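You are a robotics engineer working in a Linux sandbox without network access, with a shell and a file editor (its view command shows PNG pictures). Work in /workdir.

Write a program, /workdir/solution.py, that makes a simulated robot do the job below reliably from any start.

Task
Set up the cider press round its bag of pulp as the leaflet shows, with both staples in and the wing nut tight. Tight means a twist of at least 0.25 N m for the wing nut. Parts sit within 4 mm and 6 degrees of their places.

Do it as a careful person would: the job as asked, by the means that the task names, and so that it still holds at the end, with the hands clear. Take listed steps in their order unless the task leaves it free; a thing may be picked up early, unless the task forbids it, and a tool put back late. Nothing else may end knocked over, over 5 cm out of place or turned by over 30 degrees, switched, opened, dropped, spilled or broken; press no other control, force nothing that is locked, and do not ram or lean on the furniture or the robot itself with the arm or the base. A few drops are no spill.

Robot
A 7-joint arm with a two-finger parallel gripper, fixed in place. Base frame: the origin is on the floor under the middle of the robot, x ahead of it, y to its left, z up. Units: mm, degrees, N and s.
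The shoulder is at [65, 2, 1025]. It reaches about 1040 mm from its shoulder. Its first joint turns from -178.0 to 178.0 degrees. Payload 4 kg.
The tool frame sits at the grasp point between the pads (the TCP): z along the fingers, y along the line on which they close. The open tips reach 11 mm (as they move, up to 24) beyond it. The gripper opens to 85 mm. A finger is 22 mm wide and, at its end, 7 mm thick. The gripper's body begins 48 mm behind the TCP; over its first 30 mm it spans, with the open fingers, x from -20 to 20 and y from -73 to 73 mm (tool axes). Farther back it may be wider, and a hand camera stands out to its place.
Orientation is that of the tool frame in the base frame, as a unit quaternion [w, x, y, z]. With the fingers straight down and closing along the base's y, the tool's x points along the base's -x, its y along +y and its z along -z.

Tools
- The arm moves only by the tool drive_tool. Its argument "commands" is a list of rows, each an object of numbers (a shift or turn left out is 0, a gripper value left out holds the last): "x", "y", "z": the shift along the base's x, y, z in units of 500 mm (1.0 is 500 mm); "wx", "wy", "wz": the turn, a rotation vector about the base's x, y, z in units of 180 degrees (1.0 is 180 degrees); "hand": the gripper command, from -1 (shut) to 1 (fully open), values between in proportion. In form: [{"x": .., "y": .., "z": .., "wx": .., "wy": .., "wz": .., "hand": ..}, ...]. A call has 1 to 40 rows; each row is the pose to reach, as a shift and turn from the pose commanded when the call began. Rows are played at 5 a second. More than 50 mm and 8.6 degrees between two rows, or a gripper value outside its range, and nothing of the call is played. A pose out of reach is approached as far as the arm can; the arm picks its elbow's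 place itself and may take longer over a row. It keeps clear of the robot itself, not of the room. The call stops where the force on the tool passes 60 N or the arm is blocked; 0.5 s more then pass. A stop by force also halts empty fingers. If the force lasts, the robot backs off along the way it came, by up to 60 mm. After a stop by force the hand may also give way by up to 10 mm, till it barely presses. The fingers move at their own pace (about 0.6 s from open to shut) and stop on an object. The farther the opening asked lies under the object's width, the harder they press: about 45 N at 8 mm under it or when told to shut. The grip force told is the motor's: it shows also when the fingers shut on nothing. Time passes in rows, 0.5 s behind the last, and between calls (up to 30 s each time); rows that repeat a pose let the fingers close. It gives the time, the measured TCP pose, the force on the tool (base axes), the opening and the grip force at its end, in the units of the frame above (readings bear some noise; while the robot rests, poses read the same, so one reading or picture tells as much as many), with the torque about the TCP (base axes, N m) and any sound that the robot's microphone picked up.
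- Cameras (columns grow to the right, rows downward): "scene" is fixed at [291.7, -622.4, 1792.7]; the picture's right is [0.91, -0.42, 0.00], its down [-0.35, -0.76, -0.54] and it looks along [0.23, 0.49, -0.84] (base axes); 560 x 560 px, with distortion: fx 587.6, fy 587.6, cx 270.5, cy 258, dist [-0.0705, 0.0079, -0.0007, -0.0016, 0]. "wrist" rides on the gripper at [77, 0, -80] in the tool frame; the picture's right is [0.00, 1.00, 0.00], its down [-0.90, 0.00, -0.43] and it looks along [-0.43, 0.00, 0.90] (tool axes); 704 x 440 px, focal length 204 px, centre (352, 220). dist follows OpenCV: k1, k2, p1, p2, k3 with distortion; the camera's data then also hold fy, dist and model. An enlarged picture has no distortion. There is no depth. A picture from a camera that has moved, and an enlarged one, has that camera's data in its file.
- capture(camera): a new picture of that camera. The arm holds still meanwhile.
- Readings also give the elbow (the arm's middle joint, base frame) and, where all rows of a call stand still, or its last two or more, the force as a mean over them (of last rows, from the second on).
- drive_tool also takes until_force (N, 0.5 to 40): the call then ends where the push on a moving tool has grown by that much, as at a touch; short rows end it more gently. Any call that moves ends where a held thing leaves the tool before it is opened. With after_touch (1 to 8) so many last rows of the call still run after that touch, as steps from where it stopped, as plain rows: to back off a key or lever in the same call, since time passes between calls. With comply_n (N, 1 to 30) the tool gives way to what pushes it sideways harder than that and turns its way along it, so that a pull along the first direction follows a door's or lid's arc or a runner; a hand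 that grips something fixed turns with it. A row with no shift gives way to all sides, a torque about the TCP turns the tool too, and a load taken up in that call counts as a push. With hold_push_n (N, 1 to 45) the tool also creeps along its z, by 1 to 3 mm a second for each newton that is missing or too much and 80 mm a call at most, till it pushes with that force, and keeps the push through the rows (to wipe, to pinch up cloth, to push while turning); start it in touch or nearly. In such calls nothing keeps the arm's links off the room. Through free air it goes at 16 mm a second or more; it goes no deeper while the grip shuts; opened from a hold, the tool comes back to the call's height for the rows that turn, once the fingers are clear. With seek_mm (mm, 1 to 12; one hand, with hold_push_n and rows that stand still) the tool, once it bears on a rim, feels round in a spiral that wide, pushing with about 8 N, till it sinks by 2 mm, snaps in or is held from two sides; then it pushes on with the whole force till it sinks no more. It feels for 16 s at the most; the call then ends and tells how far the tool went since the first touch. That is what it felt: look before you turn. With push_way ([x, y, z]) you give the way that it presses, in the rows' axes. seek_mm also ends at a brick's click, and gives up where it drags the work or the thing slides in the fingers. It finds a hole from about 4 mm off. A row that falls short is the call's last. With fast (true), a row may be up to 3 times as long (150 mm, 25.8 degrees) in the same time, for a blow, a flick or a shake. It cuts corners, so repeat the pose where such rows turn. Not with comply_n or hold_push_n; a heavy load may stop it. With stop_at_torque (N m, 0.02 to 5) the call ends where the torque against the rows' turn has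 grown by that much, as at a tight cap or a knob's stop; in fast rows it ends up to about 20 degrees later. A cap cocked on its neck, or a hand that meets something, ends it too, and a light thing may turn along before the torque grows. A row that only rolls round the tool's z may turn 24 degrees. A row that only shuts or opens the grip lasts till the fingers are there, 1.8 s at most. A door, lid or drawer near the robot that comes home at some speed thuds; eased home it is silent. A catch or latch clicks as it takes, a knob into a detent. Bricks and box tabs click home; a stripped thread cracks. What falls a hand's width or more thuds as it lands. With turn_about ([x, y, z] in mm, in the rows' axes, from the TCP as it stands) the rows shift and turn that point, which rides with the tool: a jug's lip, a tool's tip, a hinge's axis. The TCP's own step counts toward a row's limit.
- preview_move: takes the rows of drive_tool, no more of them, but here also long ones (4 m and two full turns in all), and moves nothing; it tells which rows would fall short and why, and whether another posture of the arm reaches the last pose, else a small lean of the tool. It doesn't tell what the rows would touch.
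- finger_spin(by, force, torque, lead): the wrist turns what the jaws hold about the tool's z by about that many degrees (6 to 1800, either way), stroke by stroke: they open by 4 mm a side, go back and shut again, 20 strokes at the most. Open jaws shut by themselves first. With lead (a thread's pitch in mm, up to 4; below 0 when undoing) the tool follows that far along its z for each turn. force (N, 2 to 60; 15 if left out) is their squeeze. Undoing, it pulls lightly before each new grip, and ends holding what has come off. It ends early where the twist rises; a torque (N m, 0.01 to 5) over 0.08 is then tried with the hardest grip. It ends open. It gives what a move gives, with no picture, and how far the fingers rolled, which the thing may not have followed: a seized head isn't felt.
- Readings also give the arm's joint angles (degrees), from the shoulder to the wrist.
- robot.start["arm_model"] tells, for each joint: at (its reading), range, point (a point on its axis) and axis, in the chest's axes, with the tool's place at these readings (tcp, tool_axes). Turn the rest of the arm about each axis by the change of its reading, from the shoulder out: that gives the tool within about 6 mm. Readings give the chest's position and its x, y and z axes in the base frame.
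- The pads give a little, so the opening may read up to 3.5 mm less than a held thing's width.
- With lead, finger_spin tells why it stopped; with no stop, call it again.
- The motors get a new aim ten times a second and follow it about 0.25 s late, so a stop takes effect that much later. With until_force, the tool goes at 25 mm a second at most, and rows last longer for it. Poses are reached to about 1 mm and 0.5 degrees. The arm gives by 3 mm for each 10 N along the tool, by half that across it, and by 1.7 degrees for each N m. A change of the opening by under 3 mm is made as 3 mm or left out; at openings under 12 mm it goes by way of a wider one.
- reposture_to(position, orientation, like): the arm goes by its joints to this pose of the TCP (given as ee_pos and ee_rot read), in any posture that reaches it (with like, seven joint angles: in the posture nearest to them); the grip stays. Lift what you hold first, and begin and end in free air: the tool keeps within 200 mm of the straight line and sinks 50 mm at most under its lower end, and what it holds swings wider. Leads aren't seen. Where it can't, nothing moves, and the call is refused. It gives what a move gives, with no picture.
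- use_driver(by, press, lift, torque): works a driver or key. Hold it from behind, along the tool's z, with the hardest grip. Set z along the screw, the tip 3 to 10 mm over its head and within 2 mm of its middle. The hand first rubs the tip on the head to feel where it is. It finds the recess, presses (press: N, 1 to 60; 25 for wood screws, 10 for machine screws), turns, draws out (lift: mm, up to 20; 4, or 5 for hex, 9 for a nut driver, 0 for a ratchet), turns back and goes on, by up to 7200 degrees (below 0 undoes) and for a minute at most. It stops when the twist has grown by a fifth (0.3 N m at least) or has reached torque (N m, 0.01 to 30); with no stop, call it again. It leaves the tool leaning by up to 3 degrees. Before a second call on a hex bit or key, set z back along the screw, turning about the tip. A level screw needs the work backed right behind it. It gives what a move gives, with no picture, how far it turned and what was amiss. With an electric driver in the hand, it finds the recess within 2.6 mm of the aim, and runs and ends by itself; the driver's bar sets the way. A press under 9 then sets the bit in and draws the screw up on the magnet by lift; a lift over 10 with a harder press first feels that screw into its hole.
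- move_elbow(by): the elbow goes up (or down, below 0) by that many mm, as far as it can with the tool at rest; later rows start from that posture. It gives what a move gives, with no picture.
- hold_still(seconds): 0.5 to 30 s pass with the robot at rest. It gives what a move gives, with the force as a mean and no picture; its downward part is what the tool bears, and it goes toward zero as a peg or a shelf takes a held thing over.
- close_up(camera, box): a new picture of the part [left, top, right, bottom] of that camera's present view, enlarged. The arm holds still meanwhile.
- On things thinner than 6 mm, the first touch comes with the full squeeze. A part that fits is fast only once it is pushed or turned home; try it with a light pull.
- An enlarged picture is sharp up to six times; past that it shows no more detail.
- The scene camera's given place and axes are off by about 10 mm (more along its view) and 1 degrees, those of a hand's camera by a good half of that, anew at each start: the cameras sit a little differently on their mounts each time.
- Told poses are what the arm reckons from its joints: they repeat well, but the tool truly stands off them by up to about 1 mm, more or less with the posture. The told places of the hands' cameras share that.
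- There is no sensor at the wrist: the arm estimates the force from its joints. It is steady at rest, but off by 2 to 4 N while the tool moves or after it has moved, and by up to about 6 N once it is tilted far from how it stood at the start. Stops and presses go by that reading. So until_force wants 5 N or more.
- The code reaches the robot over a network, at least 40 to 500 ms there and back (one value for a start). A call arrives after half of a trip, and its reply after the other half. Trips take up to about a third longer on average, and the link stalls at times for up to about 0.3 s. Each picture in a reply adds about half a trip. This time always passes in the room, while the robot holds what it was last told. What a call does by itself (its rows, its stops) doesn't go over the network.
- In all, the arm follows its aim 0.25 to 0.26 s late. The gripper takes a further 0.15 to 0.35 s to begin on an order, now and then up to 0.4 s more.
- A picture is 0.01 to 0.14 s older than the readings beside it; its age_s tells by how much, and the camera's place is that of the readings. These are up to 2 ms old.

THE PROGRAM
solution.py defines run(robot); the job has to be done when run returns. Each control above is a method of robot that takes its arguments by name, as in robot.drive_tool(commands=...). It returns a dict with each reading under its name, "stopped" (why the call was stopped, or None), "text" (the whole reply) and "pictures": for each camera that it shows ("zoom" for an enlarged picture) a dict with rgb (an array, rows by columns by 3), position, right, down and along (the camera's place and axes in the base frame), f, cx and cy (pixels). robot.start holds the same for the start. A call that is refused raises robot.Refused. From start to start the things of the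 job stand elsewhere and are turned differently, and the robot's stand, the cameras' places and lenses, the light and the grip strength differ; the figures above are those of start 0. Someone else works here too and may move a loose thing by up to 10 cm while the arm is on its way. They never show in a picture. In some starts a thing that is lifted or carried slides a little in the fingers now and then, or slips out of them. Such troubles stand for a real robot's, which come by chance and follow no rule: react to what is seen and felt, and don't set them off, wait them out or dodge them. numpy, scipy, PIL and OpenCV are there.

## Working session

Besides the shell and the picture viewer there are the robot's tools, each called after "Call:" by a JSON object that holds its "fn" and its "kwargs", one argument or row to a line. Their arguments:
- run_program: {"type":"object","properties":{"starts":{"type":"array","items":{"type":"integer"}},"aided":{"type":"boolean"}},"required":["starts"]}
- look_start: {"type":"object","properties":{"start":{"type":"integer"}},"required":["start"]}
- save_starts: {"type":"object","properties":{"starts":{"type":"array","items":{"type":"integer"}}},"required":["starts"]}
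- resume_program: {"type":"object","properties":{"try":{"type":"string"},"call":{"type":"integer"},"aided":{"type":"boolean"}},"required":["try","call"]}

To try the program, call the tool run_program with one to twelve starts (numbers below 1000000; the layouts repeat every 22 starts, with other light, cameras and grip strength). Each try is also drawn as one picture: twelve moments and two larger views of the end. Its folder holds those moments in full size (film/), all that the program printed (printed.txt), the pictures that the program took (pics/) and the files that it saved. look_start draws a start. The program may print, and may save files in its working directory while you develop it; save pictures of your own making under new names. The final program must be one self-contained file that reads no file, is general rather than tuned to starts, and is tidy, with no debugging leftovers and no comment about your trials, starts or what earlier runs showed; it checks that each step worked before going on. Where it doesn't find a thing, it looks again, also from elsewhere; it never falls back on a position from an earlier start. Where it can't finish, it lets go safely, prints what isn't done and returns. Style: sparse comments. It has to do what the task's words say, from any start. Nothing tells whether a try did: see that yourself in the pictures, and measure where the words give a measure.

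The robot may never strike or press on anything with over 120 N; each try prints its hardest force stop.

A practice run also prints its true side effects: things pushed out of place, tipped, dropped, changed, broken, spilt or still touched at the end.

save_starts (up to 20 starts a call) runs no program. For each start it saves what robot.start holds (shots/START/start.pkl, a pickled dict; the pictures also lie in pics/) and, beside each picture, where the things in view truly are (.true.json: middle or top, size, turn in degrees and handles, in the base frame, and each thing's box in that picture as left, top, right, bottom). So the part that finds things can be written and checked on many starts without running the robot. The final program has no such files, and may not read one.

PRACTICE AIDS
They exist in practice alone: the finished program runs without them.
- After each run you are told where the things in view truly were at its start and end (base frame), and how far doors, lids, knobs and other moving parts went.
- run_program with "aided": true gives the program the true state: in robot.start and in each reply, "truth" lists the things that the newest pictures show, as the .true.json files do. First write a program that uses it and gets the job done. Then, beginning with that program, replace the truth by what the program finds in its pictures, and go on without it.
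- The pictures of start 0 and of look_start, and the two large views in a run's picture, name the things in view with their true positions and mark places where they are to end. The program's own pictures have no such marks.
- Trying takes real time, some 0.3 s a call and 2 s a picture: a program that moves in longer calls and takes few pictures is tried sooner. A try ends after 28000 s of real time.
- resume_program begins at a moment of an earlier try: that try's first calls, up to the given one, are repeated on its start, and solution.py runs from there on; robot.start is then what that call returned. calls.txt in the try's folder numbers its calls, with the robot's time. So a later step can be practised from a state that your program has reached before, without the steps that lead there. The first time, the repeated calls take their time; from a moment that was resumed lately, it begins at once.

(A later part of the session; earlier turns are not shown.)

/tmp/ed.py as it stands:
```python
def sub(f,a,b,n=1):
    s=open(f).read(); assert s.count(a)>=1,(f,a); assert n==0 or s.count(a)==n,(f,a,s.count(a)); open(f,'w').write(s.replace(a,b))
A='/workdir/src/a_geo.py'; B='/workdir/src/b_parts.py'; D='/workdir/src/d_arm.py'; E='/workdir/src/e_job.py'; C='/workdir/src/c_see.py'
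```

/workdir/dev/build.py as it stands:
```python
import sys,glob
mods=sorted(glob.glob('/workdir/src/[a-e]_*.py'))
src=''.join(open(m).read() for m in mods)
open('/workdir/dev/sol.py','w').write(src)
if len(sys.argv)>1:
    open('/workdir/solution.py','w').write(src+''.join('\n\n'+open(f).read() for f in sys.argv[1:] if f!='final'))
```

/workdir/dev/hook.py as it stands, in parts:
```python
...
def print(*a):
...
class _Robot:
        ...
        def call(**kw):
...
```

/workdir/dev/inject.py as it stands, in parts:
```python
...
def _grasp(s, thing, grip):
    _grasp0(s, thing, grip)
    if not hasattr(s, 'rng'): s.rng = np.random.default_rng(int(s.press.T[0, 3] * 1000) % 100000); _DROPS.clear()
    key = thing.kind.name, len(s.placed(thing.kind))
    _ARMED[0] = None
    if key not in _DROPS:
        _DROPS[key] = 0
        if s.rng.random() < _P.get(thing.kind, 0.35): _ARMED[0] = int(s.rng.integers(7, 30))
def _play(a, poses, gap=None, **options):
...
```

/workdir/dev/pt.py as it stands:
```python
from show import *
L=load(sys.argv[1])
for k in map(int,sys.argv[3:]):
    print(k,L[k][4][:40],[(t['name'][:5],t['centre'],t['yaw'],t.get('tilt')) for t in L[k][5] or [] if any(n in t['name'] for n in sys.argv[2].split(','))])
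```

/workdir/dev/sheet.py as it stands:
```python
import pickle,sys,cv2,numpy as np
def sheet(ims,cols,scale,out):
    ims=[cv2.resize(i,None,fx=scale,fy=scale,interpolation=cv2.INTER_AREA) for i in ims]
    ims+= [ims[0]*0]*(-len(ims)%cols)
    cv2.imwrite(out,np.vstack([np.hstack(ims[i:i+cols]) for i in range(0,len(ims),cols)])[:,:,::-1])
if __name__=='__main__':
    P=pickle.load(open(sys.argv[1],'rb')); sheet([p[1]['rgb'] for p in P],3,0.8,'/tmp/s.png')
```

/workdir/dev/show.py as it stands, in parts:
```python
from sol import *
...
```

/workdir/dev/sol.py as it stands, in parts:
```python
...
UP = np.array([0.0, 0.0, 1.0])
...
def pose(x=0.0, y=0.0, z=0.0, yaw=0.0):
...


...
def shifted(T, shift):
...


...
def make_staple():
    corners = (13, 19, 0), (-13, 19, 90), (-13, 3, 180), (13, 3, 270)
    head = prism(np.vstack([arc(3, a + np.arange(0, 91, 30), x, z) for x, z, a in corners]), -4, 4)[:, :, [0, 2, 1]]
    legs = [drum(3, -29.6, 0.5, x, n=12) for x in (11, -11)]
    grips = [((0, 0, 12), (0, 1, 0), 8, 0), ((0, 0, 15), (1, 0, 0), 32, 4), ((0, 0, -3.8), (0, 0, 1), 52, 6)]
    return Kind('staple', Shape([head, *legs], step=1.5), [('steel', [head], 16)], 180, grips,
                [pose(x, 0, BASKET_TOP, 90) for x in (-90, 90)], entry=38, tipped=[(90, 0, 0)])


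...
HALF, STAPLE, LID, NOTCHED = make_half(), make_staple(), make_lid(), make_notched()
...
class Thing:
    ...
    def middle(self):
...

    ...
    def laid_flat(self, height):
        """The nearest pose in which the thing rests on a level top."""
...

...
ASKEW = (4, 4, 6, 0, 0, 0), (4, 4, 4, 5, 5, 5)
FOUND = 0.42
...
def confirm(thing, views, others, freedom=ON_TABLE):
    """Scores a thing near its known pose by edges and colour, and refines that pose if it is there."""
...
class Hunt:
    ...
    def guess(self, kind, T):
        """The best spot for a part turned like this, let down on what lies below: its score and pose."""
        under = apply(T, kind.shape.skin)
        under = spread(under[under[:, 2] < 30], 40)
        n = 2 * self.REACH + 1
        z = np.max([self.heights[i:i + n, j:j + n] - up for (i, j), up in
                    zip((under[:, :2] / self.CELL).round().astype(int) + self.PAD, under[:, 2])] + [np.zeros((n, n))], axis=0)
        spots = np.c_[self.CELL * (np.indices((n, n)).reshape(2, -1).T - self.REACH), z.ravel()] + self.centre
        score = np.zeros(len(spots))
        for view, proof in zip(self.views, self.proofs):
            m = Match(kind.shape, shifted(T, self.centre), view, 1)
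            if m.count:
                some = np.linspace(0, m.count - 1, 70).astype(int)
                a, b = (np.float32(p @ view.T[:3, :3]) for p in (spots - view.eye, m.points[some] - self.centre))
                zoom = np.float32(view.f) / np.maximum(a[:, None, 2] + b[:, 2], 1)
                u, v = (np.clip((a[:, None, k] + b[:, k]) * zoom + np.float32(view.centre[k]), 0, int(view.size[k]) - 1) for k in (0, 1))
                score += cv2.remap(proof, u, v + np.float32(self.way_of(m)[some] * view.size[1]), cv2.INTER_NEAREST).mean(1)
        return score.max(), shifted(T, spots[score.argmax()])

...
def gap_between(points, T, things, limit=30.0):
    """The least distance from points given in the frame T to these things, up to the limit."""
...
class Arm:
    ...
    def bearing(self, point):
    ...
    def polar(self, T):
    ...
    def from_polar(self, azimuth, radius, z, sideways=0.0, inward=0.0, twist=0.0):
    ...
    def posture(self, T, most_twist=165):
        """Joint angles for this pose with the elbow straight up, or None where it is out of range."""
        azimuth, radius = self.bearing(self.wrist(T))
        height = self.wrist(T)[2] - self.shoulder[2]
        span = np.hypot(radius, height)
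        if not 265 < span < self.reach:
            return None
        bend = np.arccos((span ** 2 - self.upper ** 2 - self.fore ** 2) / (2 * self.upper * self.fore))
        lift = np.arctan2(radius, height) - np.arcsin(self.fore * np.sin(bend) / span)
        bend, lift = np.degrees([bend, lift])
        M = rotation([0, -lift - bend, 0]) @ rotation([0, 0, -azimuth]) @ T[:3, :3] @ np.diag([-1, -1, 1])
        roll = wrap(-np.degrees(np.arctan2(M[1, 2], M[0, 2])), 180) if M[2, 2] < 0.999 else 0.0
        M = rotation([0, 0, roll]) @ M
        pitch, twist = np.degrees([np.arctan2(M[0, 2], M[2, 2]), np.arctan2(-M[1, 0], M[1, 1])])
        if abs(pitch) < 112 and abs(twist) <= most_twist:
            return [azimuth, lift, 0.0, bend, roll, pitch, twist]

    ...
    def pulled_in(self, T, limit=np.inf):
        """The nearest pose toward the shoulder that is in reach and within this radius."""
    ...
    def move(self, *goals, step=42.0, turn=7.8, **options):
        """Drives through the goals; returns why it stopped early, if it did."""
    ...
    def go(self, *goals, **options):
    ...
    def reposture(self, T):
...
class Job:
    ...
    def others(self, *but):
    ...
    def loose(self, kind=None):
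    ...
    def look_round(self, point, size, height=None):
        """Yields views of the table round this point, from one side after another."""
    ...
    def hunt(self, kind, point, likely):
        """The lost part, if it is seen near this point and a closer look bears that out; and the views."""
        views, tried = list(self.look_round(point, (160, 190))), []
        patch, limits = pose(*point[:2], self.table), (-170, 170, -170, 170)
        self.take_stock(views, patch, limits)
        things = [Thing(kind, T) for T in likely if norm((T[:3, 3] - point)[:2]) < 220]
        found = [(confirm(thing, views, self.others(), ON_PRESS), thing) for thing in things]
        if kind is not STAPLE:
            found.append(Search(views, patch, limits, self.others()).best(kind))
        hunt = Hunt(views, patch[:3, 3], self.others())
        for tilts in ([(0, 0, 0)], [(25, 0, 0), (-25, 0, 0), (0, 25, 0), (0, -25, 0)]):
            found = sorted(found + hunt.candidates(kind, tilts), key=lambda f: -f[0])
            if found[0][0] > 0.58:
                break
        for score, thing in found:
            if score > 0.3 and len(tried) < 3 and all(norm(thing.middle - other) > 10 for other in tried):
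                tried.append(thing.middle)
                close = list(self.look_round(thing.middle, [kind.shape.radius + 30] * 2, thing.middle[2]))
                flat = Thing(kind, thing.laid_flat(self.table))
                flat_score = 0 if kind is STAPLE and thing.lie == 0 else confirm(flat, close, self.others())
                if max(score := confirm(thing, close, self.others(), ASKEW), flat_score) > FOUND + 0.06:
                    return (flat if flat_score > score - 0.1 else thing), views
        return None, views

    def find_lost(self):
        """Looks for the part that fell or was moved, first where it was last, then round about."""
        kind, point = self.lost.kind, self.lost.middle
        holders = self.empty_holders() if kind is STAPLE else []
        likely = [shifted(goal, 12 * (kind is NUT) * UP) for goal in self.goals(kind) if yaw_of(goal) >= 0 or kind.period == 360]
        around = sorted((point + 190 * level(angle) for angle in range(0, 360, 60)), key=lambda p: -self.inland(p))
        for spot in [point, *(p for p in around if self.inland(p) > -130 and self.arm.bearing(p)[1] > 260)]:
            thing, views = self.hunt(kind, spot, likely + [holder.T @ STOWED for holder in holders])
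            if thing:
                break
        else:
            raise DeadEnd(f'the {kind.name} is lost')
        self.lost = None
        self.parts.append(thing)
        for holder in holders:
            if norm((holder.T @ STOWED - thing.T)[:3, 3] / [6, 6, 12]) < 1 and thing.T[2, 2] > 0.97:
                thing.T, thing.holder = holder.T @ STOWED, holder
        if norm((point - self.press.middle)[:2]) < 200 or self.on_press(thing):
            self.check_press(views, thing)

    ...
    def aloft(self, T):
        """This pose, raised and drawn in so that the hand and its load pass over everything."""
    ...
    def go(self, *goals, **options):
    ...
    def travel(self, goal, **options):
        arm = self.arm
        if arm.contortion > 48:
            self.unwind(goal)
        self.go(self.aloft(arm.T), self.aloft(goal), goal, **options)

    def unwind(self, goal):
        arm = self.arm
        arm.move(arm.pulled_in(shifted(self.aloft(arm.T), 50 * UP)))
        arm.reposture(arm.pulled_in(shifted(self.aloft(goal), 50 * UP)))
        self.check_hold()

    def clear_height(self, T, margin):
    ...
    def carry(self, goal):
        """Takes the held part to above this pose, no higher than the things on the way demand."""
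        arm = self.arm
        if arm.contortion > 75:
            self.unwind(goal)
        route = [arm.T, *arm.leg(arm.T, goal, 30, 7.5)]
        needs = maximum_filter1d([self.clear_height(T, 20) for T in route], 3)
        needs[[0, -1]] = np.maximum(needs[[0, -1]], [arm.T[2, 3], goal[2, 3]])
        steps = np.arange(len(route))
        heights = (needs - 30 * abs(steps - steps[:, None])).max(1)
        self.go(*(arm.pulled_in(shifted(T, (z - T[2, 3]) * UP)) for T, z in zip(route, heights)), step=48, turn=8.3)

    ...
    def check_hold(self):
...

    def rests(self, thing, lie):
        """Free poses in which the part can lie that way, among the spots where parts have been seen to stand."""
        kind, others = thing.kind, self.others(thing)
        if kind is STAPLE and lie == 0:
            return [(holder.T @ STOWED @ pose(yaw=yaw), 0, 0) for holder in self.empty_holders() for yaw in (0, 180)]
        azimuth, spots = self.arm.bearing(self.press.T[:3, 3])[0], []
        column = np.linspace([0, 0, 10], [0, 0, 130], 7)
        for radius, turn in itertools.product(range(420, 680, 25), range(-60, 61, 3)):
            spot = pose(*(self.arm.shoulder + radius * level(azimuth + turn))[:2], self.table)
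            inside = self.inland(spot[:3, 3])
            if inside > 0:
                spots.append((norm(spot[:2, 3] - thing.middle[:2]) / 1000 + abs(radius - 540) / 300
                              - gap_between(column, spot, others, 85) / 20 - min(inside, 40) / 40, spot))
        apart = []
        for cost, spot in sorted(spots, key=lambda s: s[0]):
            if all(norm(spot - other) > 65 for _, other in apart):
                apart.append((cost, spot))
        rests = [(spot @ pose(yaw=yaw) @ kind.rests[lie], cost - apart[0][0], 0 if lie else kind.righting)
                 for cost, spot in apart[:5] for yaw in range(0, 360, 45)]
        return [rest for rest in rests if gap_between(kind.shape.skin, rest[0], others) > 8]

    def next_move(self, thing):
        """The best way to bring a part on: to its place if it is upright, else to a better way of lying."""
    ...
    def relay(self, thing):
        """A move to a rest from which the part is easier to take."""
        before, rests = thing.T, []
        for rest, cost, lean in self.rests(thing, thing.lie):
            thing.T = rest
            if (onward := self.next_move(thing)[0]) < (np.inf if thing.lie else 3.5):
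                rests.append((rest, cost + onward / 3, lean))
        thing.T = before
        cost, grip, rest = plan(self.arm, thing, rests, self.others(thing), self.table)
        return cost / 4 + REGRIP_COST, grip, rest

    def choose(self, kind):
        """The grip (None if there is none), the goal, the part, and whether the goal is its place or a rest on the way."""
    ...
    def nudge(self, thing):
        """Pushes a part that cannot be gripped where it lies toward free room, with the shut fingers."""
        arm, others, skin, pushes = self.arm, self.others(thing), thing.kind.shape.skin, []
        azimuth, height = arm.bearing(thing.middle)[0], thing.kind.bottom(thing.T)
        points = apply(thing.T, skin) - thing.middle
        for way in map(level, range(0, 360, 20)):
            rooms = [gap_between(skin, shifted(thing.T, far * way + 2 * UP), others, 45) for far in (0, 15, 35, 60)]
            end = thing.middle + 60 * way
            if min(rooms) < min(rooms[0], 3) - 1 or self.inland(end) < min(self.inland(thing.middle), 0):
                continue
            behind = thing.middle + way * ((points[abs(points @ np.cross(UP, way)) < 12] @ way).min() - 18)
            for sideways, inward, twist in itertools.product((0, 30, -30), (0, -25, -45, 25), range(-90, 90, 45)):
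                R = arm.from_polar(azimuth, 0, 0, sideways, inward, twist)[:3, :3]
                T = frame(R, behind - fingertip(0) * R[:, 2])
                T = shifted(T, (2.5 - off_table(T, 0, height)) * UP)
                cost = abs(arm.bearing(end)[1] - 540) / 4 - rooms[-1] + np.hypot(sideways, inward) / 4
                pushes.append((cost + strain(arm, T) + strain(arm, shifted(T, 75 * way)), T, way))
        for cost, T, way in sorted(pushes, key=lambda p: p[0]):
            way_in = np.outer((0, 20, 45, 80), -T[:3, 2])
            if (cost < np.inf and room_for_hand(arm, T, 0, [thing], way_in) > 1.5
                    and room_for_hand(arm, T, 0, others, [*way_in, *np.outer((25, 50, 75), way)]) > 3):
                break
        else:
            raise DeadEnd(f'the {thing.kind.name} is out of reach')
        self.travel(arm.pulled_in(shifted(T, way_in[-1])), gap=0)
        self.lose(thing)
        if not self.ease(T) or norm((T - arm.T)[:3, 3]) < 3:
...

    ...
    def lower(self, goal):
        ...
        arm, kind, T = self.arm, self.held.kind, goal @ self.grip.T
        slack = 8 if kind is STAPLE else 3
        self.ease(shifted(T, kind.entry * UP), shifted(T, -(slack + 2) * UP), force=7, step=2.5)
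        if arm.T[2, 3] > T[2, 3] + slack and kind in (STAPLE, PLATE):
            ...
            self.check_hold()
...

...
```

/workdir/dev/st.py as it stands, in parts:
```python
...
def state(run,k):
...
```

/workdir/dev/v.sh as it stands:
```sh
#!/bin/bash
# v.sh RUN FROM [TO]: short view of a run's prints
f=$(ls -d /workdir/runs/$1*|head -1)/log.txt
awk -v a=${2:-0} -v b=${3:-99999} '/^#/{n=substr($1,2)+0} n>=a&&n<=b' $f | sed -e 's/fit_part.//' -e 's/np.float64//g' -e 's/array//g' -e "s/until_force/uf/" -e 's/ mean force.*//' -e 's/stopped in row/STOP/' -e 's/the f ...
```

```bash
cd /workdir/dev; W=250 ./v.sh 021_start14 197 226 | grep -v "drift\|pic" | sed -e 's/ F\[.*\] gap/ gap/' | cut -c1-180; grep -n "refused" ../runs/021_start14/calls.txt | head -3; W=250 ./v.sh 021_start14 360 364| cut -c1-200;  W=170 ./v.sh 021_start9 95 124 | grep  "pic\|fit sta\|TROU\|plan" | cut -c1-150; python3 show.py 021_start9 32 33 34 35 36 37 raw
```

```text
#197 t520 work/back_off n9 p[169.5 728.6 921.4] gap 42.0 gf 0.0 q[79 67 4 17 -11 90 -56] 
#198 t524 t/hunt/look_round/look_down/travel/go/go n19 p[141.3 588.1 1016.1] gap 42.0 gf 0.0 q[76 25 -9 85 6 46 -4] 
#200 t528 t/hunt/look_round/look_down/travel/go/go n13 p[278.2 590.4 993.9] gap 42.0 gf 0.1 q[37 42 -37 72 -3 56 80] 
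#202 t534 t/hunt/look_round/look_down/travel/go/go n21 p[10.9 628.1 994.5] gap 42.0 gf 0.0 q[102 37 -10 72 39 64 -103] 
 search notched block 0.88 (([156.3, 816.6, 752.6]), (51.0))
 hunt notched block 0.89 [156. 817. 752.] lie 0; 0.69 [156. 817. 752.] lie 2; 0.67 [156. 817. 752.] lie 2 7s TRUE [([384.0, 454.0, 891.0], 135.0, 0), ([157.0, 816.0, 753.0], -129.0
#204 t545 t/hunt/look_round/look_down/travel/go/go n13 p[137.2 655.1 1026.9] gap 42.0 gf 0.0 q[65 37 -34 69 27 57 -17] 
#206 t549 t/hunt/look_round/look_down/travel/go/go n16 p[273.7 661.3 1006. ] gap 42.0 gf 0.1 q[39 56 -62 53 26 67 63] 
#208 t551 /hunt/look_round/look_down/travel/unwind n5 p[256.7 610.1 1067.4] gap 42.0 gf 0.2 q[33 48 -65 60 22 69 61] 
!! TROUBLE a move was refused (it found no way there; nothing moved)
#209 t552 work/back_off n4 p[256.7 610.3 1067.2] gap 42.0 gf 0.2 q[33 48 -65 60 22 69 61] 
#210 t554 /hunt/look_round/look_down/travel/unwind n5 p[256.9 610. 1118.1] gap 42.0 gf 0.1 q[36 46 -65 52 21 77 61] 
#211 t558 /hunt/look_round/look_down/travel/unwind n0 p[141.3 587.3 1066.4] gap 42.0 gf 0.2 q[81 22 -2 79 1 54 -1] 
#212 t560 t/hunt/look_round/look_down/travel/go/go n7 p[141.6 588.4 1015.8] gap 42.0 gf 0.0 q[81 25 -2 85 2 47 -1] 
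#214 t564 t/hunt/look_round/look_down/travel/go/go n13 p[277.5 591. 994.4] gap 42.0 gf 0.1 q[41 40 -30 71 -9 57 84] 
#216 t570 t/hunt/look_round/look_down/travel/go/go n21 p[11.2 628.1 995.1] gap 42.0 gf 0.0 q[102 37 -10 72 39 64 -103] 
 search notched block 0.87 (([156.4, 816.5, 752.6]), (50.9))
 hunt notched block 0.87 [156. 817. 752.] lie 0; 0.72 [156. 817. 752.] lie 2; 0.70 [156. 817. 752.] lie 2 7s TRUE [([384.0, 454.0, 891.0], 135.0, 0), ([157.0, 816.0, 753.0], -129.0
#218 t580 t/hunt/look_round/look_down/travel/go/go n13 p[137.3 654.8 1026.7] gap 42.0 gf 0.1 q[65 37 -35 69 27 57 -17] 
#220 t585 t/hunt/look_round/look_down/travel/go/go n16 p[273.9 661.3 1006.2] gap 42.0 gf 0.1 q[39 56 -62 54 26 66 63] 
#222 t587 /hunt/look_round/look_down/travel/unwind n5 p[256.6 609.9 1067.6] gap 42.0 gf 0.1 q[33 48 -65 61 23 68 61] 
!! TROUBLE a move was refused (it found no way there; nothing moved)
#223 t588 work/back_off n4 p[256.5 610.2 1067.5] gap 42.0 gf 0.1 q[33 48 -65 61 23 68 61] 
#224 t590 /hunt/look_round/look_down/travel/unwind n5 p[256.3 610.4 1118.4] gap 42.0 gf 0.0 q[36 46 -65 52 22 77 61] 
#225 t594 /hunt/look_round/look_down/travel/unwind n0 p[141.5 587.5 1066.1] gap 42.0 gf 0.0 q[81 23 -2 79 1 55 -1] 
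#226 t596 t/hunt/look_round/look_down/travel/go/go n7 p[141.7 588.1 1016.2] gap 42.0 gf 0.1 q[80 25 -2 85 1 47 -1] 
#360 t943 t/hunt/look_round/look_down/travel/go/go n16 p[273.7 661.8 1005.5] F[1.9 -1.1 1.9] M[-0.07, -0.14, -0.16] gap 42.0 gf 0.1 q[40 56 -61 53 26 67 63] 
#361 pic124 ance/find_lost/hunt/look_round/look_down
#362 t945 /hunt/look_round/look_down/travel/unwind n5 p[257.8 610.2 1068.1] F[2.6 1.6 -0.3] M[-0.27, 0.15, -0.08] gap 42.0 gf 0.1 q[34 48 -65 60 22 69 61] 
!! TROUBLE a move was refused (it found no way there; nothing moved)
#363 t947 withdraw/back_off n4 p[257.5 610.4 1067.7] F[2.5 1.6 -0.6] M[-0.26, 0.13, -0.07] gap 42.0 gf 0.0 q[34 48 -65 60 22 69 61] 
#364 t948 withdraw/rise/go/go n2 p[257.5 610.4 1067.7] F[2.5 1.7 -0.6] M[-0.26, 0.14, -0.06] gap 42.0 gf 0.0 q[34 48 -65 60 22 69 61] 
Stopped: a move was refused (it found no way there; nothing moved). Not fitted: notched block, plain block, plain block, pressure plate, wing nut
mount [4.9 -0.7 -4.9] [-0.1 -0.2 0.3] press (([363.9, 435.2, 739.6]), (44.95115775659303)) cpu 171
#96 pic34 ance/find_lost/hunt/look_round/look_down
 fit staple 0.39 moved [-3. 1. -0.5] [-1.2 0.7 -1.7] at [702.2 1.8 868.5] yaw 88.4 tilt 1.4
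 fit staple 0.42 moved [-4.2 -0.7 -1.6] [-0.3 1.5 1.4] at [493.5 -179.3 769.6] yaw 91.4 tilt 1.5
#98 pic35 ance/find_lost/hunt/look_round/look_down
#100 pic36 ance/find_lost/hunt/look_round/look_down
#102 pic37 ance/find_lost/hunt/look_round/look_down
 fit staple 0.56 moved [-1. -2.4 0. ] [0. 0. 0.7] at [591.2 -120.6 742.8] yaw -159.9 tilt 90.0
 fit staple 0.65 moved [-1.7 -1.8 -5. ] [-1.5 0.6 0.3] at [590.5 -120. 746.2] yaw -160.9 tilt 77.1
 fit staple 0.54 moved [0.4 0. 0.1] [0. -0. -0.2] at [592. -120.4 742.8] yaw -160.1 tilt 90.0
 plan staple [591.6 -120.5 743. ] cost inf None 0.1s
 plan staple [673.2 200.1 742.8] cost inf None 0.1s
 plan staple [673.2 200.1 742.8] cost inf None 0.0s
 plan staple [673.2 200.1 742.8] cost inf None 0.0s
 plan staple [673.2 200.1 742.8] cost inf None 0.0s
 plan staple [673.2 200.1 742.8] cost inf None 0.0s
 plan staple [673.2 200.1 742.8] cost inf None 0.1s
 plan staple [673.2 200.1 742.8] cost inf None 0.0s
 plan staple [673.2 200.1 742.8] cost inf None 0.0s
 plan staple [707.4 -172.6 742.8] cost inf None 0.0s
 plan staple [707.4 -172.6 742.8] cost inf None 0.0s
 plan staple [707.4 -172.6 742.8] cost inf None 0.0s
 plan staple [707.4 -172.6 742.8] cost inf None 0.0s
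 plan staple [707.4 -172.6 742.8] cost inf None 0.1s
 plan staple [707.4 -172.6 742.8] cost inf None 0.0s
 plan staple [707.4 -172.6 742.8] cost inf None 0.0s
 plan staple [707.4 -172.6 742.8] cost inf None 0.1s
 plan staple [591.9 205. 742.8] cost inf None 0.1s
 plan staple [591.9 205. 742.8] cost inf None 0.1s
 plan staple [591.9 205. 742.8] cost inf None 0.0s
 plan staple [591.9 205. 742.8] cost inf None 0.0s
 plan staple [591.9 205. 742.8] cost inf None 0.1s
 plan staple [591.9 205. 742.8] cost inf None 0.1s
 plan staple [591.9 205. 742.8] cost inf None 0.0s
 plan staple [591.9 205. 742.8] cost inf None 0.0s
 plan staple [626.1 -183.1 742.8] cost inf None 0.1s
 plan staple [626.1 -183.1 742.8] cost inf None 0.0s
 plan staple [626.1 -183.1 742.8] cost inf None 0.0s
 plan staple [626.1 -183.1 742.8] cost inf None 0.0s
 plan staple [626.1 -183.1 742.8] cost inf None 0.1s
 plan staple [626.1 -183.1 742.8] cost inf None 0.0s
 plan staple [626.1 -183.1 742.8] cost inf None 0.0s
 plan staple [626.1 -183.1 742.8] cost inf None 0.1s
 plan staple [558.1 -221. 742.8] cost 13.79 (([0. , 18.4, 28.6]), 50, ([-27. , 558.9, 761.2, 49.9, 25.4, 117. ]), ([-21.4, 489.8, 803.5, -12.5, 31.6, 
 plan staple [558.1 -221. 742.8] cost inf None 0.0s
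 plan staple [558.1 -221. 742.8] cost inf None 0.0s
 plan staple [558.1 -221. 742.8] cost inf None 0.1s
 plan staple [558.1 -221. 742.8] cost inf None 0.1s
 plan staple [558.1 -221. 742.8] cost inf None 0.0s
 plan staple [558.1 -221. 742.8] cost inf None 0.0s
 plan staple [558.1 -221. 742.8] cost 20.75 (([0. , 18.4, 28.6]), 37.0, ([-27.2, 534.2, 761.2, 53.3, -17.1, 72.2]), ([-21.4, 489.8, 803.5, -12.5, 31.6
 plan staple [591.6 -120.5 743. ] cost inf None 1.2s
#108 pic38 ance/find_lost/hunt/look_round/look_down
#110 pic39 ance/find_lost/hunt/look_round/look_down
#112 pic40 ance/find_lost/hunt/look_round/look_down
 fit staple 0.45 moved [-3.5 -4.8 0.5] [-1.3 0.8 -0.7] at [701.7 -4. 869.5] yaw 89.3 tilt 1.6
 fit staple 0.39 moved [-3.5 0.2 -0.1] [0. 0.8 1.5] at [494.1 -178.4 771.1] yaw 91.5 tilt 0.8
#114 pic41 ance/find_lost/hunt/look_round/look_down
#116 pic42 ance/find_lost/hunt/look_round/look_down
#118 pic43 ance/find_lost/hunt/look_round/look_down
 fit staple 0.49 moved [1.2 0.1 -3.2] [0.7 -0.1 1.2] at [590.1 -117.8 776.1] yaw -58.8 tilt 19.8
#120 pic44 ance/find_lost/hunt/look_round/look_down
#122 pic45 ance/find_lost/hunt/look_round/look_down
#124 pic46 ance/find_lost/hunt/look_round/look_down
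 fit staple 0.41 moved [-0.9 -1.1 0. ] [0. 0. 0.2] at [611.7 -133.6 742.8] yaw 31.1 tilt 90.0
 fit staple 0.40 moved [-1.3 -1. -5.7] [1.7 -0.4 0.1] at [611.3 -133.5 738.3] yaw 31.1 tilt 99.6
```

View /tmp/s.png

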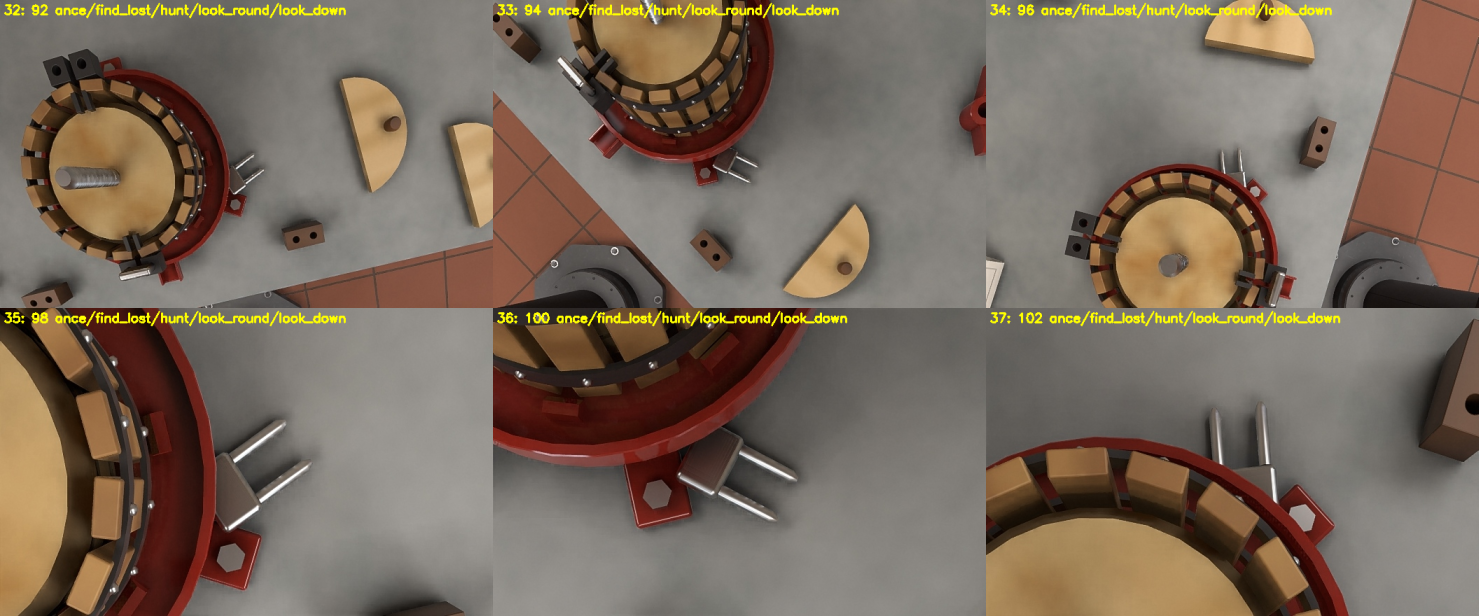

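```bash
cd /workdir/dev; f(){ W=260 ./v.sh $@ | grep -v "look_round\|back_off\|grasp/go\|plan .* inf\|drift" | sed -e 's/work.advance.//' -e 's/ M\[.*\] gap/ gap/' -e 's/ gf [0-9.]*//' | cut -c1-175; }; f 021_start14 53 64; python3 pt.py 021_start14 basket 23 24 25 26 27 28 29| cut -c1-170; echo; f 021_start1 117 146 | grep -v "plan st"; python3 pt.py 021_start1 locking 45 46 47 48 49 50 51 52| cut -c1-170
```

```text
#53 pic23 take/grasp
 fit basket half 0.85 moved [-0.8 -0.5 0. ] [0. -0. 0.] at [632.8 485.1 790.6] yaw 26.4 tilt 0.0
#55 t164 take/grasp/ease n15 {'uf': 10} p[656.6 423.2 856.3] F[-1.1 1.1 1.6] gap 28.8 q[24 70 -49 32 44 80 10] 
#56 pic24 take/grasp
 fit basket half 0.85 moved [0.4 0. 0. ] [0. 0. 0.1] at [633.2 485.2 790.6] yaw 26.5 tilt 0.0
#57 t166 take/grasp n4 p[656.5 423.5 856.7] F[-0.7 1.6 1.1] gap 8.7 q[24 70 -49 33 44 79 9] 
#58 t168 take/go/go n7 p[656.4 423.1 905.9] F[-0.1 0.2 -3.5] gap 8.7 q[26 68 -48 26 43 86 12] 
#59 t173 k/advance/set_in_place/bring/carry/go/go n18 p[377.1 328.6 977.1] F[0.4 1.8 -2.1] gap 8.7 q[25 26 -37 93 25 66 -85] 
#60 pic25 /advance/set_in_place/bring/inspect_hold
 fit basket half 0.82 moved [-0.6 0.5 1.4] [-0.6 -0.3 -0.1] at [428.1 369.8 909.5] yaw -45.3 tilt 0.7
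#61 t180 set_in_place/bring/ease n22 {'uf': 8} p[344.1 361.9 904.2] F[-1.3 1. -2.3] gap 9.2 q[34 32 -35 99 32 56 -98] 
#62 pic26 /advance/set_in_place/bring/inspect_hold
 fit basket half 0.62 moved [-2.2 0.4 3.8] [-0.5 -2.1 0.1] at [394.1 403.3 833.5] yaw -45.0 tilt 1.9
#63 t183 set_in_place/lower/ease n16 {'uf': 7} p[341.3 364.5 896. ] F[-1.4 -0.1 -0.8] gap 8.7 q[36 32 -34 101 34 54 -101] STOP 13: touch
!! TROUBLE the basket half did not go down into its place
23 53 work/advance/take/grasp [('baske', [632.0, 485.0, 791.0], 26.0, 0), ('baske', [-20.0, 654.0, 779.0], -61.0, 90)]
24 56 work/advance/take/grasp [('baske', [632.0, 485.0, 791.0], 26.0, 0), ('baske', [-20.0, 654.0, 779.0], -61.0, 90)]
25 60 /advance/set_in_place/bring/inspect_h [('baske', [427.0, 371.0, 911.0], -45.0, 1), ('baske', [-20.0, 654.0, 779.0], -61.0, 90)]
26 62 /advance/set_in_place/bring/inspect_h [('baske', [392.0, 404.0, 835.0], -45.0, 4), ('baske', [-20.0, 654.0, 779.0], -61.0, 90)]
27 66 /advance/set_in_place/bring/inspect_h [('baske', [427.0, 371.0, 912.0], -45.0, 2), ('baske', [-20.0, 654.0, 779.0], -61.0, 90)]
28 68 /advance/set_in_place/bring/inspect_h [('baske', [395.0, 405.0, 838.0], -45.0, 0), ('baske', [-20.0, 654.0, 779.0], -61.0, 90)]
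29 73 work/advance/set_in_place [('baske', [393.0, 406.0, 823.0], -45.0, 0), ('baske', [-20.0, 654.0, 779.0], -61.0, 90)]

#117 t321 take/travel/go/go n25 p[396.6 228.7 899.9] F[0.8 0.4 -0.6] gap 25.9 q[52 24 25 107 -13 52 69] 
#118 pic44 take/grasp
 fit staple holder 0.88 moved [-0.3 0. -0. ] [-0. 0. 0.] at [396.7 230.4 757.9] yaw 90.0 tilt 0.2
#120 t327 take/grasp/ease n15 {'uf': 10} p[396.2 229.4 805.3] F[1.4 1.6 0.2] gap 25.9 q[48 34 20 113 -19 36 74] 
#121 pic45 take/grasp
 fit staple holder 0.89 moved [0. 0.2 -0. ] [-0. 0. -0.1] at [396.7 230.5 757.9] yaw 89.9 tilt 0.2
#122 t330 take/grasp n4 p[396.2 229.5 805.5] F[1.3 1.6 0.2] gap 8.0 q[48 34 20 113 -19 36 74] 
#123 t332 take/go/go n7 p[396.3 229.7 855.8] F[-0.8 0.4 -1.2] gap 8.0 q[50 28 22 111 -15 44 71] 
#124 t335 k/advance/set_in_place/bring/carry/go/go n12 p[424.1 49.5 954. ] F[-1. 1.6 -0.5] gap 8.0 q[31 15 29 109 -8 58 92] 
#125 pic46 /advance/set_in_place/bring/inspect_hold
 fit staple 0.76 moved [0. -0.4 0.2] [0.1 0.1 -0.3] at [424.4 50.6 920.1] yaw 90.1 tilt 0.3
#126 t338 set_in_place/bring/ease n7 {'uf': 8} p[423.5 50.6 942.1] F[-1.3 0.7 -0.2] gap 8.0 q[30 15 28 111 -9 55 93] 
#127 pic47 /advance/set_in_place/bring/inspect_hold
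 fit staple 0.75 moved [0. -0.1 -3.7] [-0.1 0. -0.1] at [423.8 51.9 912.1] yaw 90.7 tilt 0.3
#128 t343 set_in_place/lower/ease n27 {'uf': 7} p[425.2 49.9 908.1] F[-0.9 1. 1.2] gap 8.0 q[30 19 30 114 -12 50 96] STOP 20: touch
#129 t360 set_in_place/lower n3 {'hold_push_n': 12, 'seek_mm': 5, 'push_way': [0, 0, -1]} p[426.5 48.1 907.9] F[-8.8 3.9 7.9] gap 8.0 q[28 20 27 113 -12 51 94] 
!! TROUBLE the staple did not go down into its place
#131 t366 k/advance/set_in_place/bring/carry/go/go n3 p[425. 49.8 954.5] F[0.4 2. -1. ] gap 8.0 q[30 15 27 109 -8 58 91] 
#132 pic48 /advance/set_in_place/bring/inspect_hold
 fit staple 0.76 moved [0. 0.1 4.6] [0.2 0.1 -0. ] at [425.1 50.8 919.8] yaw 89.7 tilt 0.3
#133 t368 set_in_place/bring/ease n7 {'uf': 8} p[424.2 50.2 942.8] F[-1.3 -0.1 -0.9] gap 8.0 q[29 15 27 111 -8 56 92] 
#134 pic49 /advance/set_in_place/bring/inspect_hold
 fit staple 0.73 moved [-0. -0.1 -3.8] [-0. -0. -0.1] at [424.1 51. 911.6] yaw 90.6 tilt 0.1
#135 t372 set_in_place/lower/ease n27 {'uf': 7} p[424.6 50.3 937.8] F[-0.9 -0.4 -0.6] gap 8.0 q[29 16 27 111 -8 55 92] STOP 8: touch
#136 t377 set_in_place/lower n3 {'hold_push_n': 12, 'seek_mm': 5, 'push_way': [0, 0, -1]} p[425.8 52. 907.9] F[-2.3 1.3 1.3] gap 8.0 q[27 19 25 114 -10 49 93] STOP 3: it sank 
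#137 t379 set_in_place/release n4 p[426. 52. 907.9] F[-2. 1.4 0.8] gap 14.7 q[27 19 25 114 -10 49 93] 
#138 t381 set_in_place/release/go/go n7 p[426.4 51.9 932.5] F[-0.4 1.4 -0.6] gap 14.7 q[28 16 25 111 -9 54 92] 
#139 t383 set_in_place/release/go/go n5 p[425.8 51.5 992.7] F[0.6 2.1 -0.2] gap 14.7 q[29 12 25 105 -6 65 89] 
#140 pic50 set_in_place
 fit staple 0.40 moved [0.5 0.2 -2.4] [-0.1 0.8 -0.4] at [425.1 51.1 867.3] yaw 89.9 tilt 0.8
 fit staple 0.59 moved [0.1 -0.2 -5.6] [0.1 0.3 -0.1] at [424.4 51.1 864.2] yaw 90.2 tilt 0.3
45 129 /advance/set_in_place/bring/inspect_ [('locki', [427.0, 499.0, 922.0], 135.0, 0), ('locki', [301.0, 372.0, 870.0], -46.0, 0)]
46 131 /advance/set_in_place/bring/inspect_ [('locki', [428.0, 499.0, 908.0], 132.0, 0), ('locki', [301.0, 372.0, 870.0], -46.0, 0)]
47 136 work/advance/set_in_place [('locki', [428.0, 500.0, 870.0], 132.0, 0), ('locki', [301.0, 372.0, 870.0], -46.0, 0)]
48 138 work/advance/take/grasp [('locki', [428.0, 500.0, 870.0], 132.0, 0), ('locki', [301.0, 372.0, 870.0], -46.0, 0)]
49 141 work/advance/take/grasp [('locki', [428.0, 500.0, 870.0], 132.0, 0), ('locki', [301.0, 372.0, 870.0], -46.0, 0)]
50 145 /advance/set_in_place/bring/inspect_ [('locki', [428.0, 500.0, 870.0], 132.0, 0), ('locki', [301.0, 372.0, 870.0], -46.0, 0)]
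51 147 /advance/set_in_place/bring/inspect_ [('locki', [428.0, 500.0, 870.0], 132.0, 0), ('locki', [301.0, 372.0, 870.0], -46.0, 0)]
52 152 work/advance/set_in_place [('locki', [428.0, 500.0, 870.0], 132.0, 0), ('locki', [301.0, 372.0, 870.0], -46.0, 0)]
```

```bash
cd /workdir/dev; python3 - <<'E'
exec(open('/tmp/ed.py').read())
sub(B,'''    grips = [((0, 0, 12), (0, 1, 0), 8, 0), ((0, 0, 15), (1, 0, 0), 32, 4), ((0, 0, -3.8), (0, 0, 1), 52, 6)]
''','''    grips = [((0, 0, 12), (0, 1, 0), 8, 0), ((0, 0, 15), (1, 0, 0), 32, 4), ((0, 0, -20), (1, 0, 0), 28, 7)]
    grips += [((x, 0, -3.8), (0, 0, 1), 52, 6 + abs(x) / 3) for x in (0, 11, -11)]
''')
sub(D,'abs(pitch) < 112','abs(pitch) < 116')
sub(E,'slack = 8 if kind is STAPLE else 3','slack = 14 if kind is STAPLE else 3')
sub(E,'shifted(T, -(slack + 2) * UP), force=7, step=2.5)','shifted(T, -min(slack + 2, 10) * UP), force=7, step=2.5)')
sub(E,'''        if arm.contortion > 48:
            self.unwind(goal)
        self.go(self.aloft(arm.T), self.aloft(goal), goal, **options)

    def unwind(self, goal):
        arm = self.arm
        arm.move(arm.pulled_in(shifted(self.aloft(arm.T), 50 * UP)))
        arm.reposture(arm.pulled_in(shifted(self.aloft(goal), 50 * UP)))
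        self.check_hold()
''','''        self.unwind(goal, 48)
        self.go(self.aloft(arm.T), self.aloft(goal), goal, **options)

    def unwind(self, goal, limit):
        """Raises a sagging elbow and, if the joints have still strayed past the limit, takes a new posture."""
        arm = self.arm
        if abs(arm.joints[2]) > 35:
            with contextlib.suppress(Trouble):
                arm.call('move_elbow', by=250)
        if arm.contortion > limit:
            arm.move(arm.pulled_in(shifted(self.aloft(arm.T), 50 * UP)))
            for T in (goal, arm.from_polar(arm.bearing(arm.T[:3, 3])[0], 480, self.table + 380)):
                with contextlib.suppress(Trouble):
                    arm.reposture(arm.pulled_in(shifted(self.aloft(T), 50 * UP)))
                    break
        self.check_hold()
''')
sub(E,'''        if arm.contortion > 75:
            self.unwind(goal)
''','''        self.unwind(goal, 75)
''')
sub(E,'''    def rests(self, thing, lie):''','''    def rests(self, thing, lie, count=5):''')
sub(E,'''                 for cost, spot in apart[:5] for yaw in range(0, 360, 45)]''','''                 for cost, spot in apart[:count] for yaw in range(0, 360, 30 if kind is STAPLE else 45)]''')
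sub(E,'for radius, turn in itertools.product(range(420, 680, 25), range(-60, 61, 3)):','for radius, turn in itertools.product(range(400, 680, 25), range(-66, 67, 3)):')
sub(E,'''        for rest, cost, lean in self.rests(thing, thing.lie):
            thing.T = rest
            if (onward := self.next_move(thing)[0]) < (np.inf if thing.lie else 3.5):
''','''        for rest, cost, lean in self.rests(thing, thing.lie, 25):
            thing.T = rest
            if len(rests) < 16 and (onward := self.next_move(thing)[0]) < (np.inf if thing.lie else 3.5):
''')
sub(E,'''            rooms = [gap_between(skin, shifted(thing.T, far * way + 2 * UP), others, 45) for far in (0, 15, 35, 60)]
''','''            rooms = [min(gap_between(skin, shifted(thing.T, far * way + up * UP), others, 45) for up in (2, 16, 30))
                     for far in (0, 15, 35, 60)]
''')
sub(C,'''        spots = np.c_[self.CELL * (np.indices((n, n)).reshape(2, -1).T - self.REACH), z.ravel()] + self.centre
''','''        spots = np.c_[self.CELL * (np.indices((n, n)).reshape(2, -1).T - self.REACH), z.ravel()]
        beneath = spots[(spots[:, 2] > 0) & (spots[:, 2] < 48)] * [1, 1, 0]
        spots = np.vstack([spots, beneath] if kind is STAPLE else [spots]) + self.centre
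''')
sub(C,'''"""The best spot for a part turned like this, let down on what lies below: its score and pose."""''','''"""The best spot for a part turned like this, on what lies below or under the tray: its score and pose."""''')
s=open(E).read(); a=s.index("        for score, thing in found:\n"); b=s.index("    def find_lost")
s=s[:a]+'''        best = FOUND + 0.06, None
        for score, thing in found:
            if score > 0.3 and best[0] < 0.6 and len(tried) < 4 and all(norm(thing.middle - other) > 10 for other in tried):
                tried.append(thing.middle)
                close = list(self.look_round(thing.middle, [kind.shape.radius + 30] * 2, thing.middle[2]))
                flat = Thing(kind, thing.laid_flat(self.table))
                flat_score = 0 if kind is STAPLE and thing.lie == 0 else confirm(flat, close, self.others())
                if max(score := confirm(thing, close, self.others(), ASKEW), flat_score) > best[0]:
                    best = max(score, flat_score), flat if flat_score > score - 0.1 else thing
        return best[1], views

'''+s[b:]
open(E,'w').write(s)
E
python3 build.py hook.py; export OMP_NUM_THREADS=1; cat > d.py <<'E'
from st import *
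import time
j,L=state('021_start9',37)
st=j.loose(STAPLE)[0]; t=time.time()
for _ in range(3):
    g,goal,thing,final=j.choose(STAPLE); print(g and (g.T[:3,3],g.width,g.cost,j.arm.polar(thing.T@g.T)),goal is not None and goal[:3,3],final,time.time()-t)
    if g is None or final: break
    thing.T=goal
E
(python3 d.py > /tmp/p1 2>&1; python3 t_hunt.py 021_start9 staple 38 >> /tmp/p1 2>&1 ) & python3 t_tip.py 30 staple > /tmp/p2 2>&1; wait; cat /tmp/p1 /tmp/p2
```

```text
(array([  0. ,  23.6, -24.6]), 28, 8.6, array([-14.6, 556.6, 766.6,  13.2,   9. , -55.5])) [ 710.3 -177.2  742.8] False 11.675883769989014
(array([ 0. , 20.3, 27.2]), 32, 8.8, array([-17.5, 667.6, 763.1,  46.9, -10.4,  77.5])) [ 497.6 -178.6  774.9] False 11.786096096038818
(array([ 0. ,  0. , 29.3]), 8, 0.0, array([-22.2, 472.7, 804.3,  -0. ,   0. , -67.7])) [705.2   0.8 872.8] True 11.926618576049805
38 [ 614.7 -127.4  738.8] [([599.0, -117.0, 744.0], 90), ([525.0, 0.0, 870.0], 0)]
    0.62 [ 602. -114.  745.] lie 1 1; 0.55 [ 618. -119.  740.] lie 1 4; 0.45 [ 613. -132.  746.] lie 1 1; 0.40 [ 591. -132.  742.] lie 1 7 3s
    0.68 [ 602. -114.  746.] lie 1 9; 0.67 [ 601. -113.  747.] lie 1 10; 0.62 [ 601. -114.  747.] lie 1 3; 0.55 [ 600. -115.  749.] lie 1 19 8s
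staple 1 30/30 5s | ok: ->1 c7 ->0 c7 ; ->1 c6 ->0 c9 ; ->1 c8 ->0 c7 ; ->1 c4 ->0 c8 ; ->1 c5 ->0 c7 ; ->1 c4 ->0 c8 ; ->1 c5 ->0 c8 ; ->1 c4 ->0 c8 ; -> | bad: 
```

```bash
cd /workdir/dev; sed -i 's/integers(7, 30)/integers(4, 26)/' inject.py; python3 build.py hook.py inject.py
```

```text
(no output)
```

Call:
{"fn": "run_program", "kwargs": {
  "starts": [10,12,20,2],
  "aided": true
}}

```text
start 10: the program ran to its end; ended at 1349 s after 502 calls; force stops 0; side effects: none; picture: runs/022_start10/film.png
truly, at the start (base frame, mm): basket half middle [741.0, -390.0, 791.0], turned -30.0 degrees; locking staple middle [397.0, -180.0, 772.0], turned -90.0 degrees; half lid middle [656.0, -173.0, 757.0], turned -131.0 degrees; notched block middle [402.0, 295.0, 753.0], turned -96.0 degrees; plain block middle [488.0, 239.0, 752.0], turned -1.0 degrees; basket half middle [528.0, 146.0, 791.0], turned -105.0 degrees; locking staple middle [397.0, 180.0, 772.0], turned -90.0 degrees; half lid middle [448.0, -459.0, 757.0], turned 114.0 degrees; notched block middle [484.0, 370.0, 753.0], turned -79.0 degrees; plain block middle [737.0, 318.0, 752.0], turned -145.0 degrees; pressure plate middle [713.0, -8.0, 751.0], turned -112.0 degrees; wing nut middle [564.0, -389.0, 758.0], turned 85.0 degrees
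truly, at the end (base frame, mm): basket half middle [516.0, -41.0, 823.0], turned -89.0 degrees; locking staple middle [426.0, -2.0, 870.0], turned -92.0 degrees; half lid middle [516.0, -39.0, 879.0], turned -90.0 degrees; notched block middle [488.0, 0.0, 891.0], turned 90.0 degrees; plain block middle [517.0, 23.0, 910.0], turned 0.0 degrees; basket half middle [516.0, 40.0, 823.0], turned 91.0 degrees; locking staple middle [606.0, 1.0, 870.0], turned -91.0 degrees; half lid middle [515.0, 38.0, 879.0], turned 90.0 degrees; notched block middle [543.0, -1.0, 891.0], turned 90.0 degrees; plain block middle [515.0, -24.0, 910.0], turned 180.0 degrees; pressure plate middle [516.0, 1.0, 933.0], turned 157.0 degrees; wing nut middle [515.0, 0.0, 962.0], turned -36.0 degrees
#84 staple left the fingers; #126 staple left the fingers; #258 notched block left the fingers; #277 notched block is not where it was; #366 wing nut left the fingers [5 troubles]

start 12: the program ran to its end; ended at 1135 s after 409 calls; force stops 0; side effects: none; picture: runs/022_start12/film.png
truly, at the start (base frame, mm): basket half middle [717.0, -268.0, 791.0], turned -108.0 degrees; locking staple middle [497.0, -230.0, 772.0], turned -90.0 degrees; half lid middle [759.0, -138.0, 757.0], turned 106.0 degrees; notched block middle [523.0, 241.0, 753.0], turned -94.0 degrees; plain block middle [612.0, 178.0, 752.0], turned 63.0 degrees; basket half middle [801.0, 118.0, 791.0], turned 12.0 degrees; locking staple middle [497.0, 130.0, 772.0], turned -90.0 degrees; half lid middle [504.0, -385.0, 757.0], turned 89.0 degrees; notched block middle [522.0, 392.0, 753.0], turned 178.0 degrees; plain block middle [634.0, 94.0, 752.0], turned 3.0 degrees; pressure plate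 middle [640.0, -418.0, 751.0], turned -58.0 degrees; wing nut middle [537.0, -575.0, 758.0], turned 131.0 degrees
truly, at the end (base frame, mm): basket half middle [615.0, -91.0, 823.0], turned -90.0 degrees; locking staple middle [525.0, -51.0, 870.0], turned -92.0 degrees; half lid middle [615.0, -11.0, 879.0], turned 90.0 degrees; notched block middle [643.0, -51.0, 891.0], turned 90.0 degrees; plain block middle [616.0, -27.0, 910.0], turned 0.0 degrees; basket half middle [615.0, -10.0, 823.0], turned 90.0 degrees; locking staple middle [705.0, -51.0, 870.0], turned 89.0 degrees; half lid middle [616.0, -89.0, 879.0], turned -90.0 degrees; notched block middle [587.0, -51.0, 891.0], turned 90.0 degrees; plain block middle [616.0, -75.0, 910.0], turned 0.0 degrees; pressure plate middle [615.0, -50.0, 933.0], turned -143.0 degrees; wing nut middle [615.0, -50.0, 962.0], turned 148.0 degrees
#52 basket half left the fingers; #255 plain block left the fingers [2 troubles]

start 20: the program ran to its end; ended at 1047 s after 393 calls; force stops 0; side effects: none; picture: runs/022_start20/film.png
truly, at the start (base frame, mm): basket half middle [633.0, -164.0, 791.0], turned -49.0 degrees; locking staple middle [447.0, -180.0, 772.0], turned -90.0 degrees; half lid middle [446.0, -258.0, 757.0], turned -94.0 degrees; notched block middle [443.0, 339.0, 753.0], turned 80.0 degrees; plain block middle [420.0, 50.0, 752.0], turned 85.0 degrees; basket half middle [657.0, 172.0, 791.0], turned 90.0 degrees; locking staple middle [447.0, 180.0, 772.0], turned -90.0 degrees; half lid middle [508.0, -402.0, 757.0], turned 0.0 degrees; notched block middle [525.0, 282.0, 753.0], turned -54.0 degrees; plain block middle [634.0, 451.0, 752.0], turned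 -95.0 degrees; pressure plate middle [623.0, -441.0, 751.0], turned -19.0 degrees; wing nut middle [802.0, -330.0, 758.0], turned -121.0 degrees
truly, at the end (base frame, mm): basket half middle [565.0, -40.0, 823.0], turned -90.0 degrees; locking staple middle [474.0, 0.0, 870.0], turned -91.0 degrees; half lid middle [565.0, -40.0, 879.0], turned -90.0 degrees; notched block middle [537.0, 0.0, 891.0], turned -91.0 degrees; plain block middle [566.0, -24.0, 910.0], turned 0.0 degrees; basket half middle [565.0, 41.0, 823.0], turned 90.0 degrees; locking staple middle [655.0, 0.0, 870.0], turned 89.0 degrees; half lid middle [565.0, 40.0, 879.0], turned 89.0 degrees; notched block middle [594.0, -1.0, 891.0], turned -90.0 degrees; plain block middle [565.0, 24.0, 910.0], turned 179.0 degrees; pressure plate middle [565.0, -1.0, 933.0], turned -111.0 degrees; wing nut middle [565.0, 0.0, 962.0], turned -43.0 degrees
#84 staple left the fingers; #240 wing nut left the fingers [2 troubles]

start 2: the program ran to its end; ended at 412 s after 158 calls; force stops 0; side effects: none; picture: runs/022_start2/film.png
truly, at the start (base frame, mm): basket half middle [712.0, -161.0, 791.0], turned 60.0 degrees; locking staple middle [497.0, -180.0, 772.0], turned -90.0 degrees; half lid middle [525.0, -517.0, 757.0], turned -69.0 degrees; notched block middle [551.0, 329.0, 753.0], turned -81.0 degrees; plain block middle [753.0, 412.0, 752.0], turned -90.0 degrees; basket half middle [757.0, 139.0, 791.0], turned 150.0 degrees; locking staple middle [497.0, 180.0, 772.0], turned -90.0 degrees; half lid middle [474.0, -317.0, 757.0], turned -168.0 degrees; notched block middle [584.0, 200.0, 753.0], turned -179.0 degrees; plain block middle [661.0, 351.0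, 752.0], turned -98.0 degrees; pressure plate middle [574.0, -304.0, 751.0], turned -80.0 degrees; wing nut middle [901.0, -275.0, 758.0], turned -157.0 degrees
truly, at the end (base frame, mm): basket half middle [615.0, -41.0, 823.0], turned -90.0 degrees; locking staple middle [578.0, -81.0, 788.0], turned -37.0 degrees; half lid middle [525.0, -517.0, 757.0], turned -69.0 degrees; notched block middle [551.0, 329.0, 753.0], turned -81.0 degrees; plain block middle [753.0, 412.0, 752.0], turned -90.0 degrees; basket half middle [615.0, 40.0, 823.0], turned 90.0 degrees; locking staple middle [525.0, -1.0, 870.0], turned 90.0 degrees; half lid middle [474.0, -317.0, 757.0], turned -168.0 degrees; notched block middle [584.0, 200.0, 753.0], turned -179.0 degrees; plain block middle [661.0, 351.0, 752.0], turned -98.0 degrees; pressure plate middle [574.0, -304.0, 751.0], turned -80.0 degrees; wing nut middle [901.0, -275.0, 758.0], turned -157.0 degrees
#67 staple left the fingers; #103 staple is not where it was; #142 staple left the fingers; #156 staple is out of reach; #158 Stopped: the staple is out of reach. Not fitted: [5 troubles]
```

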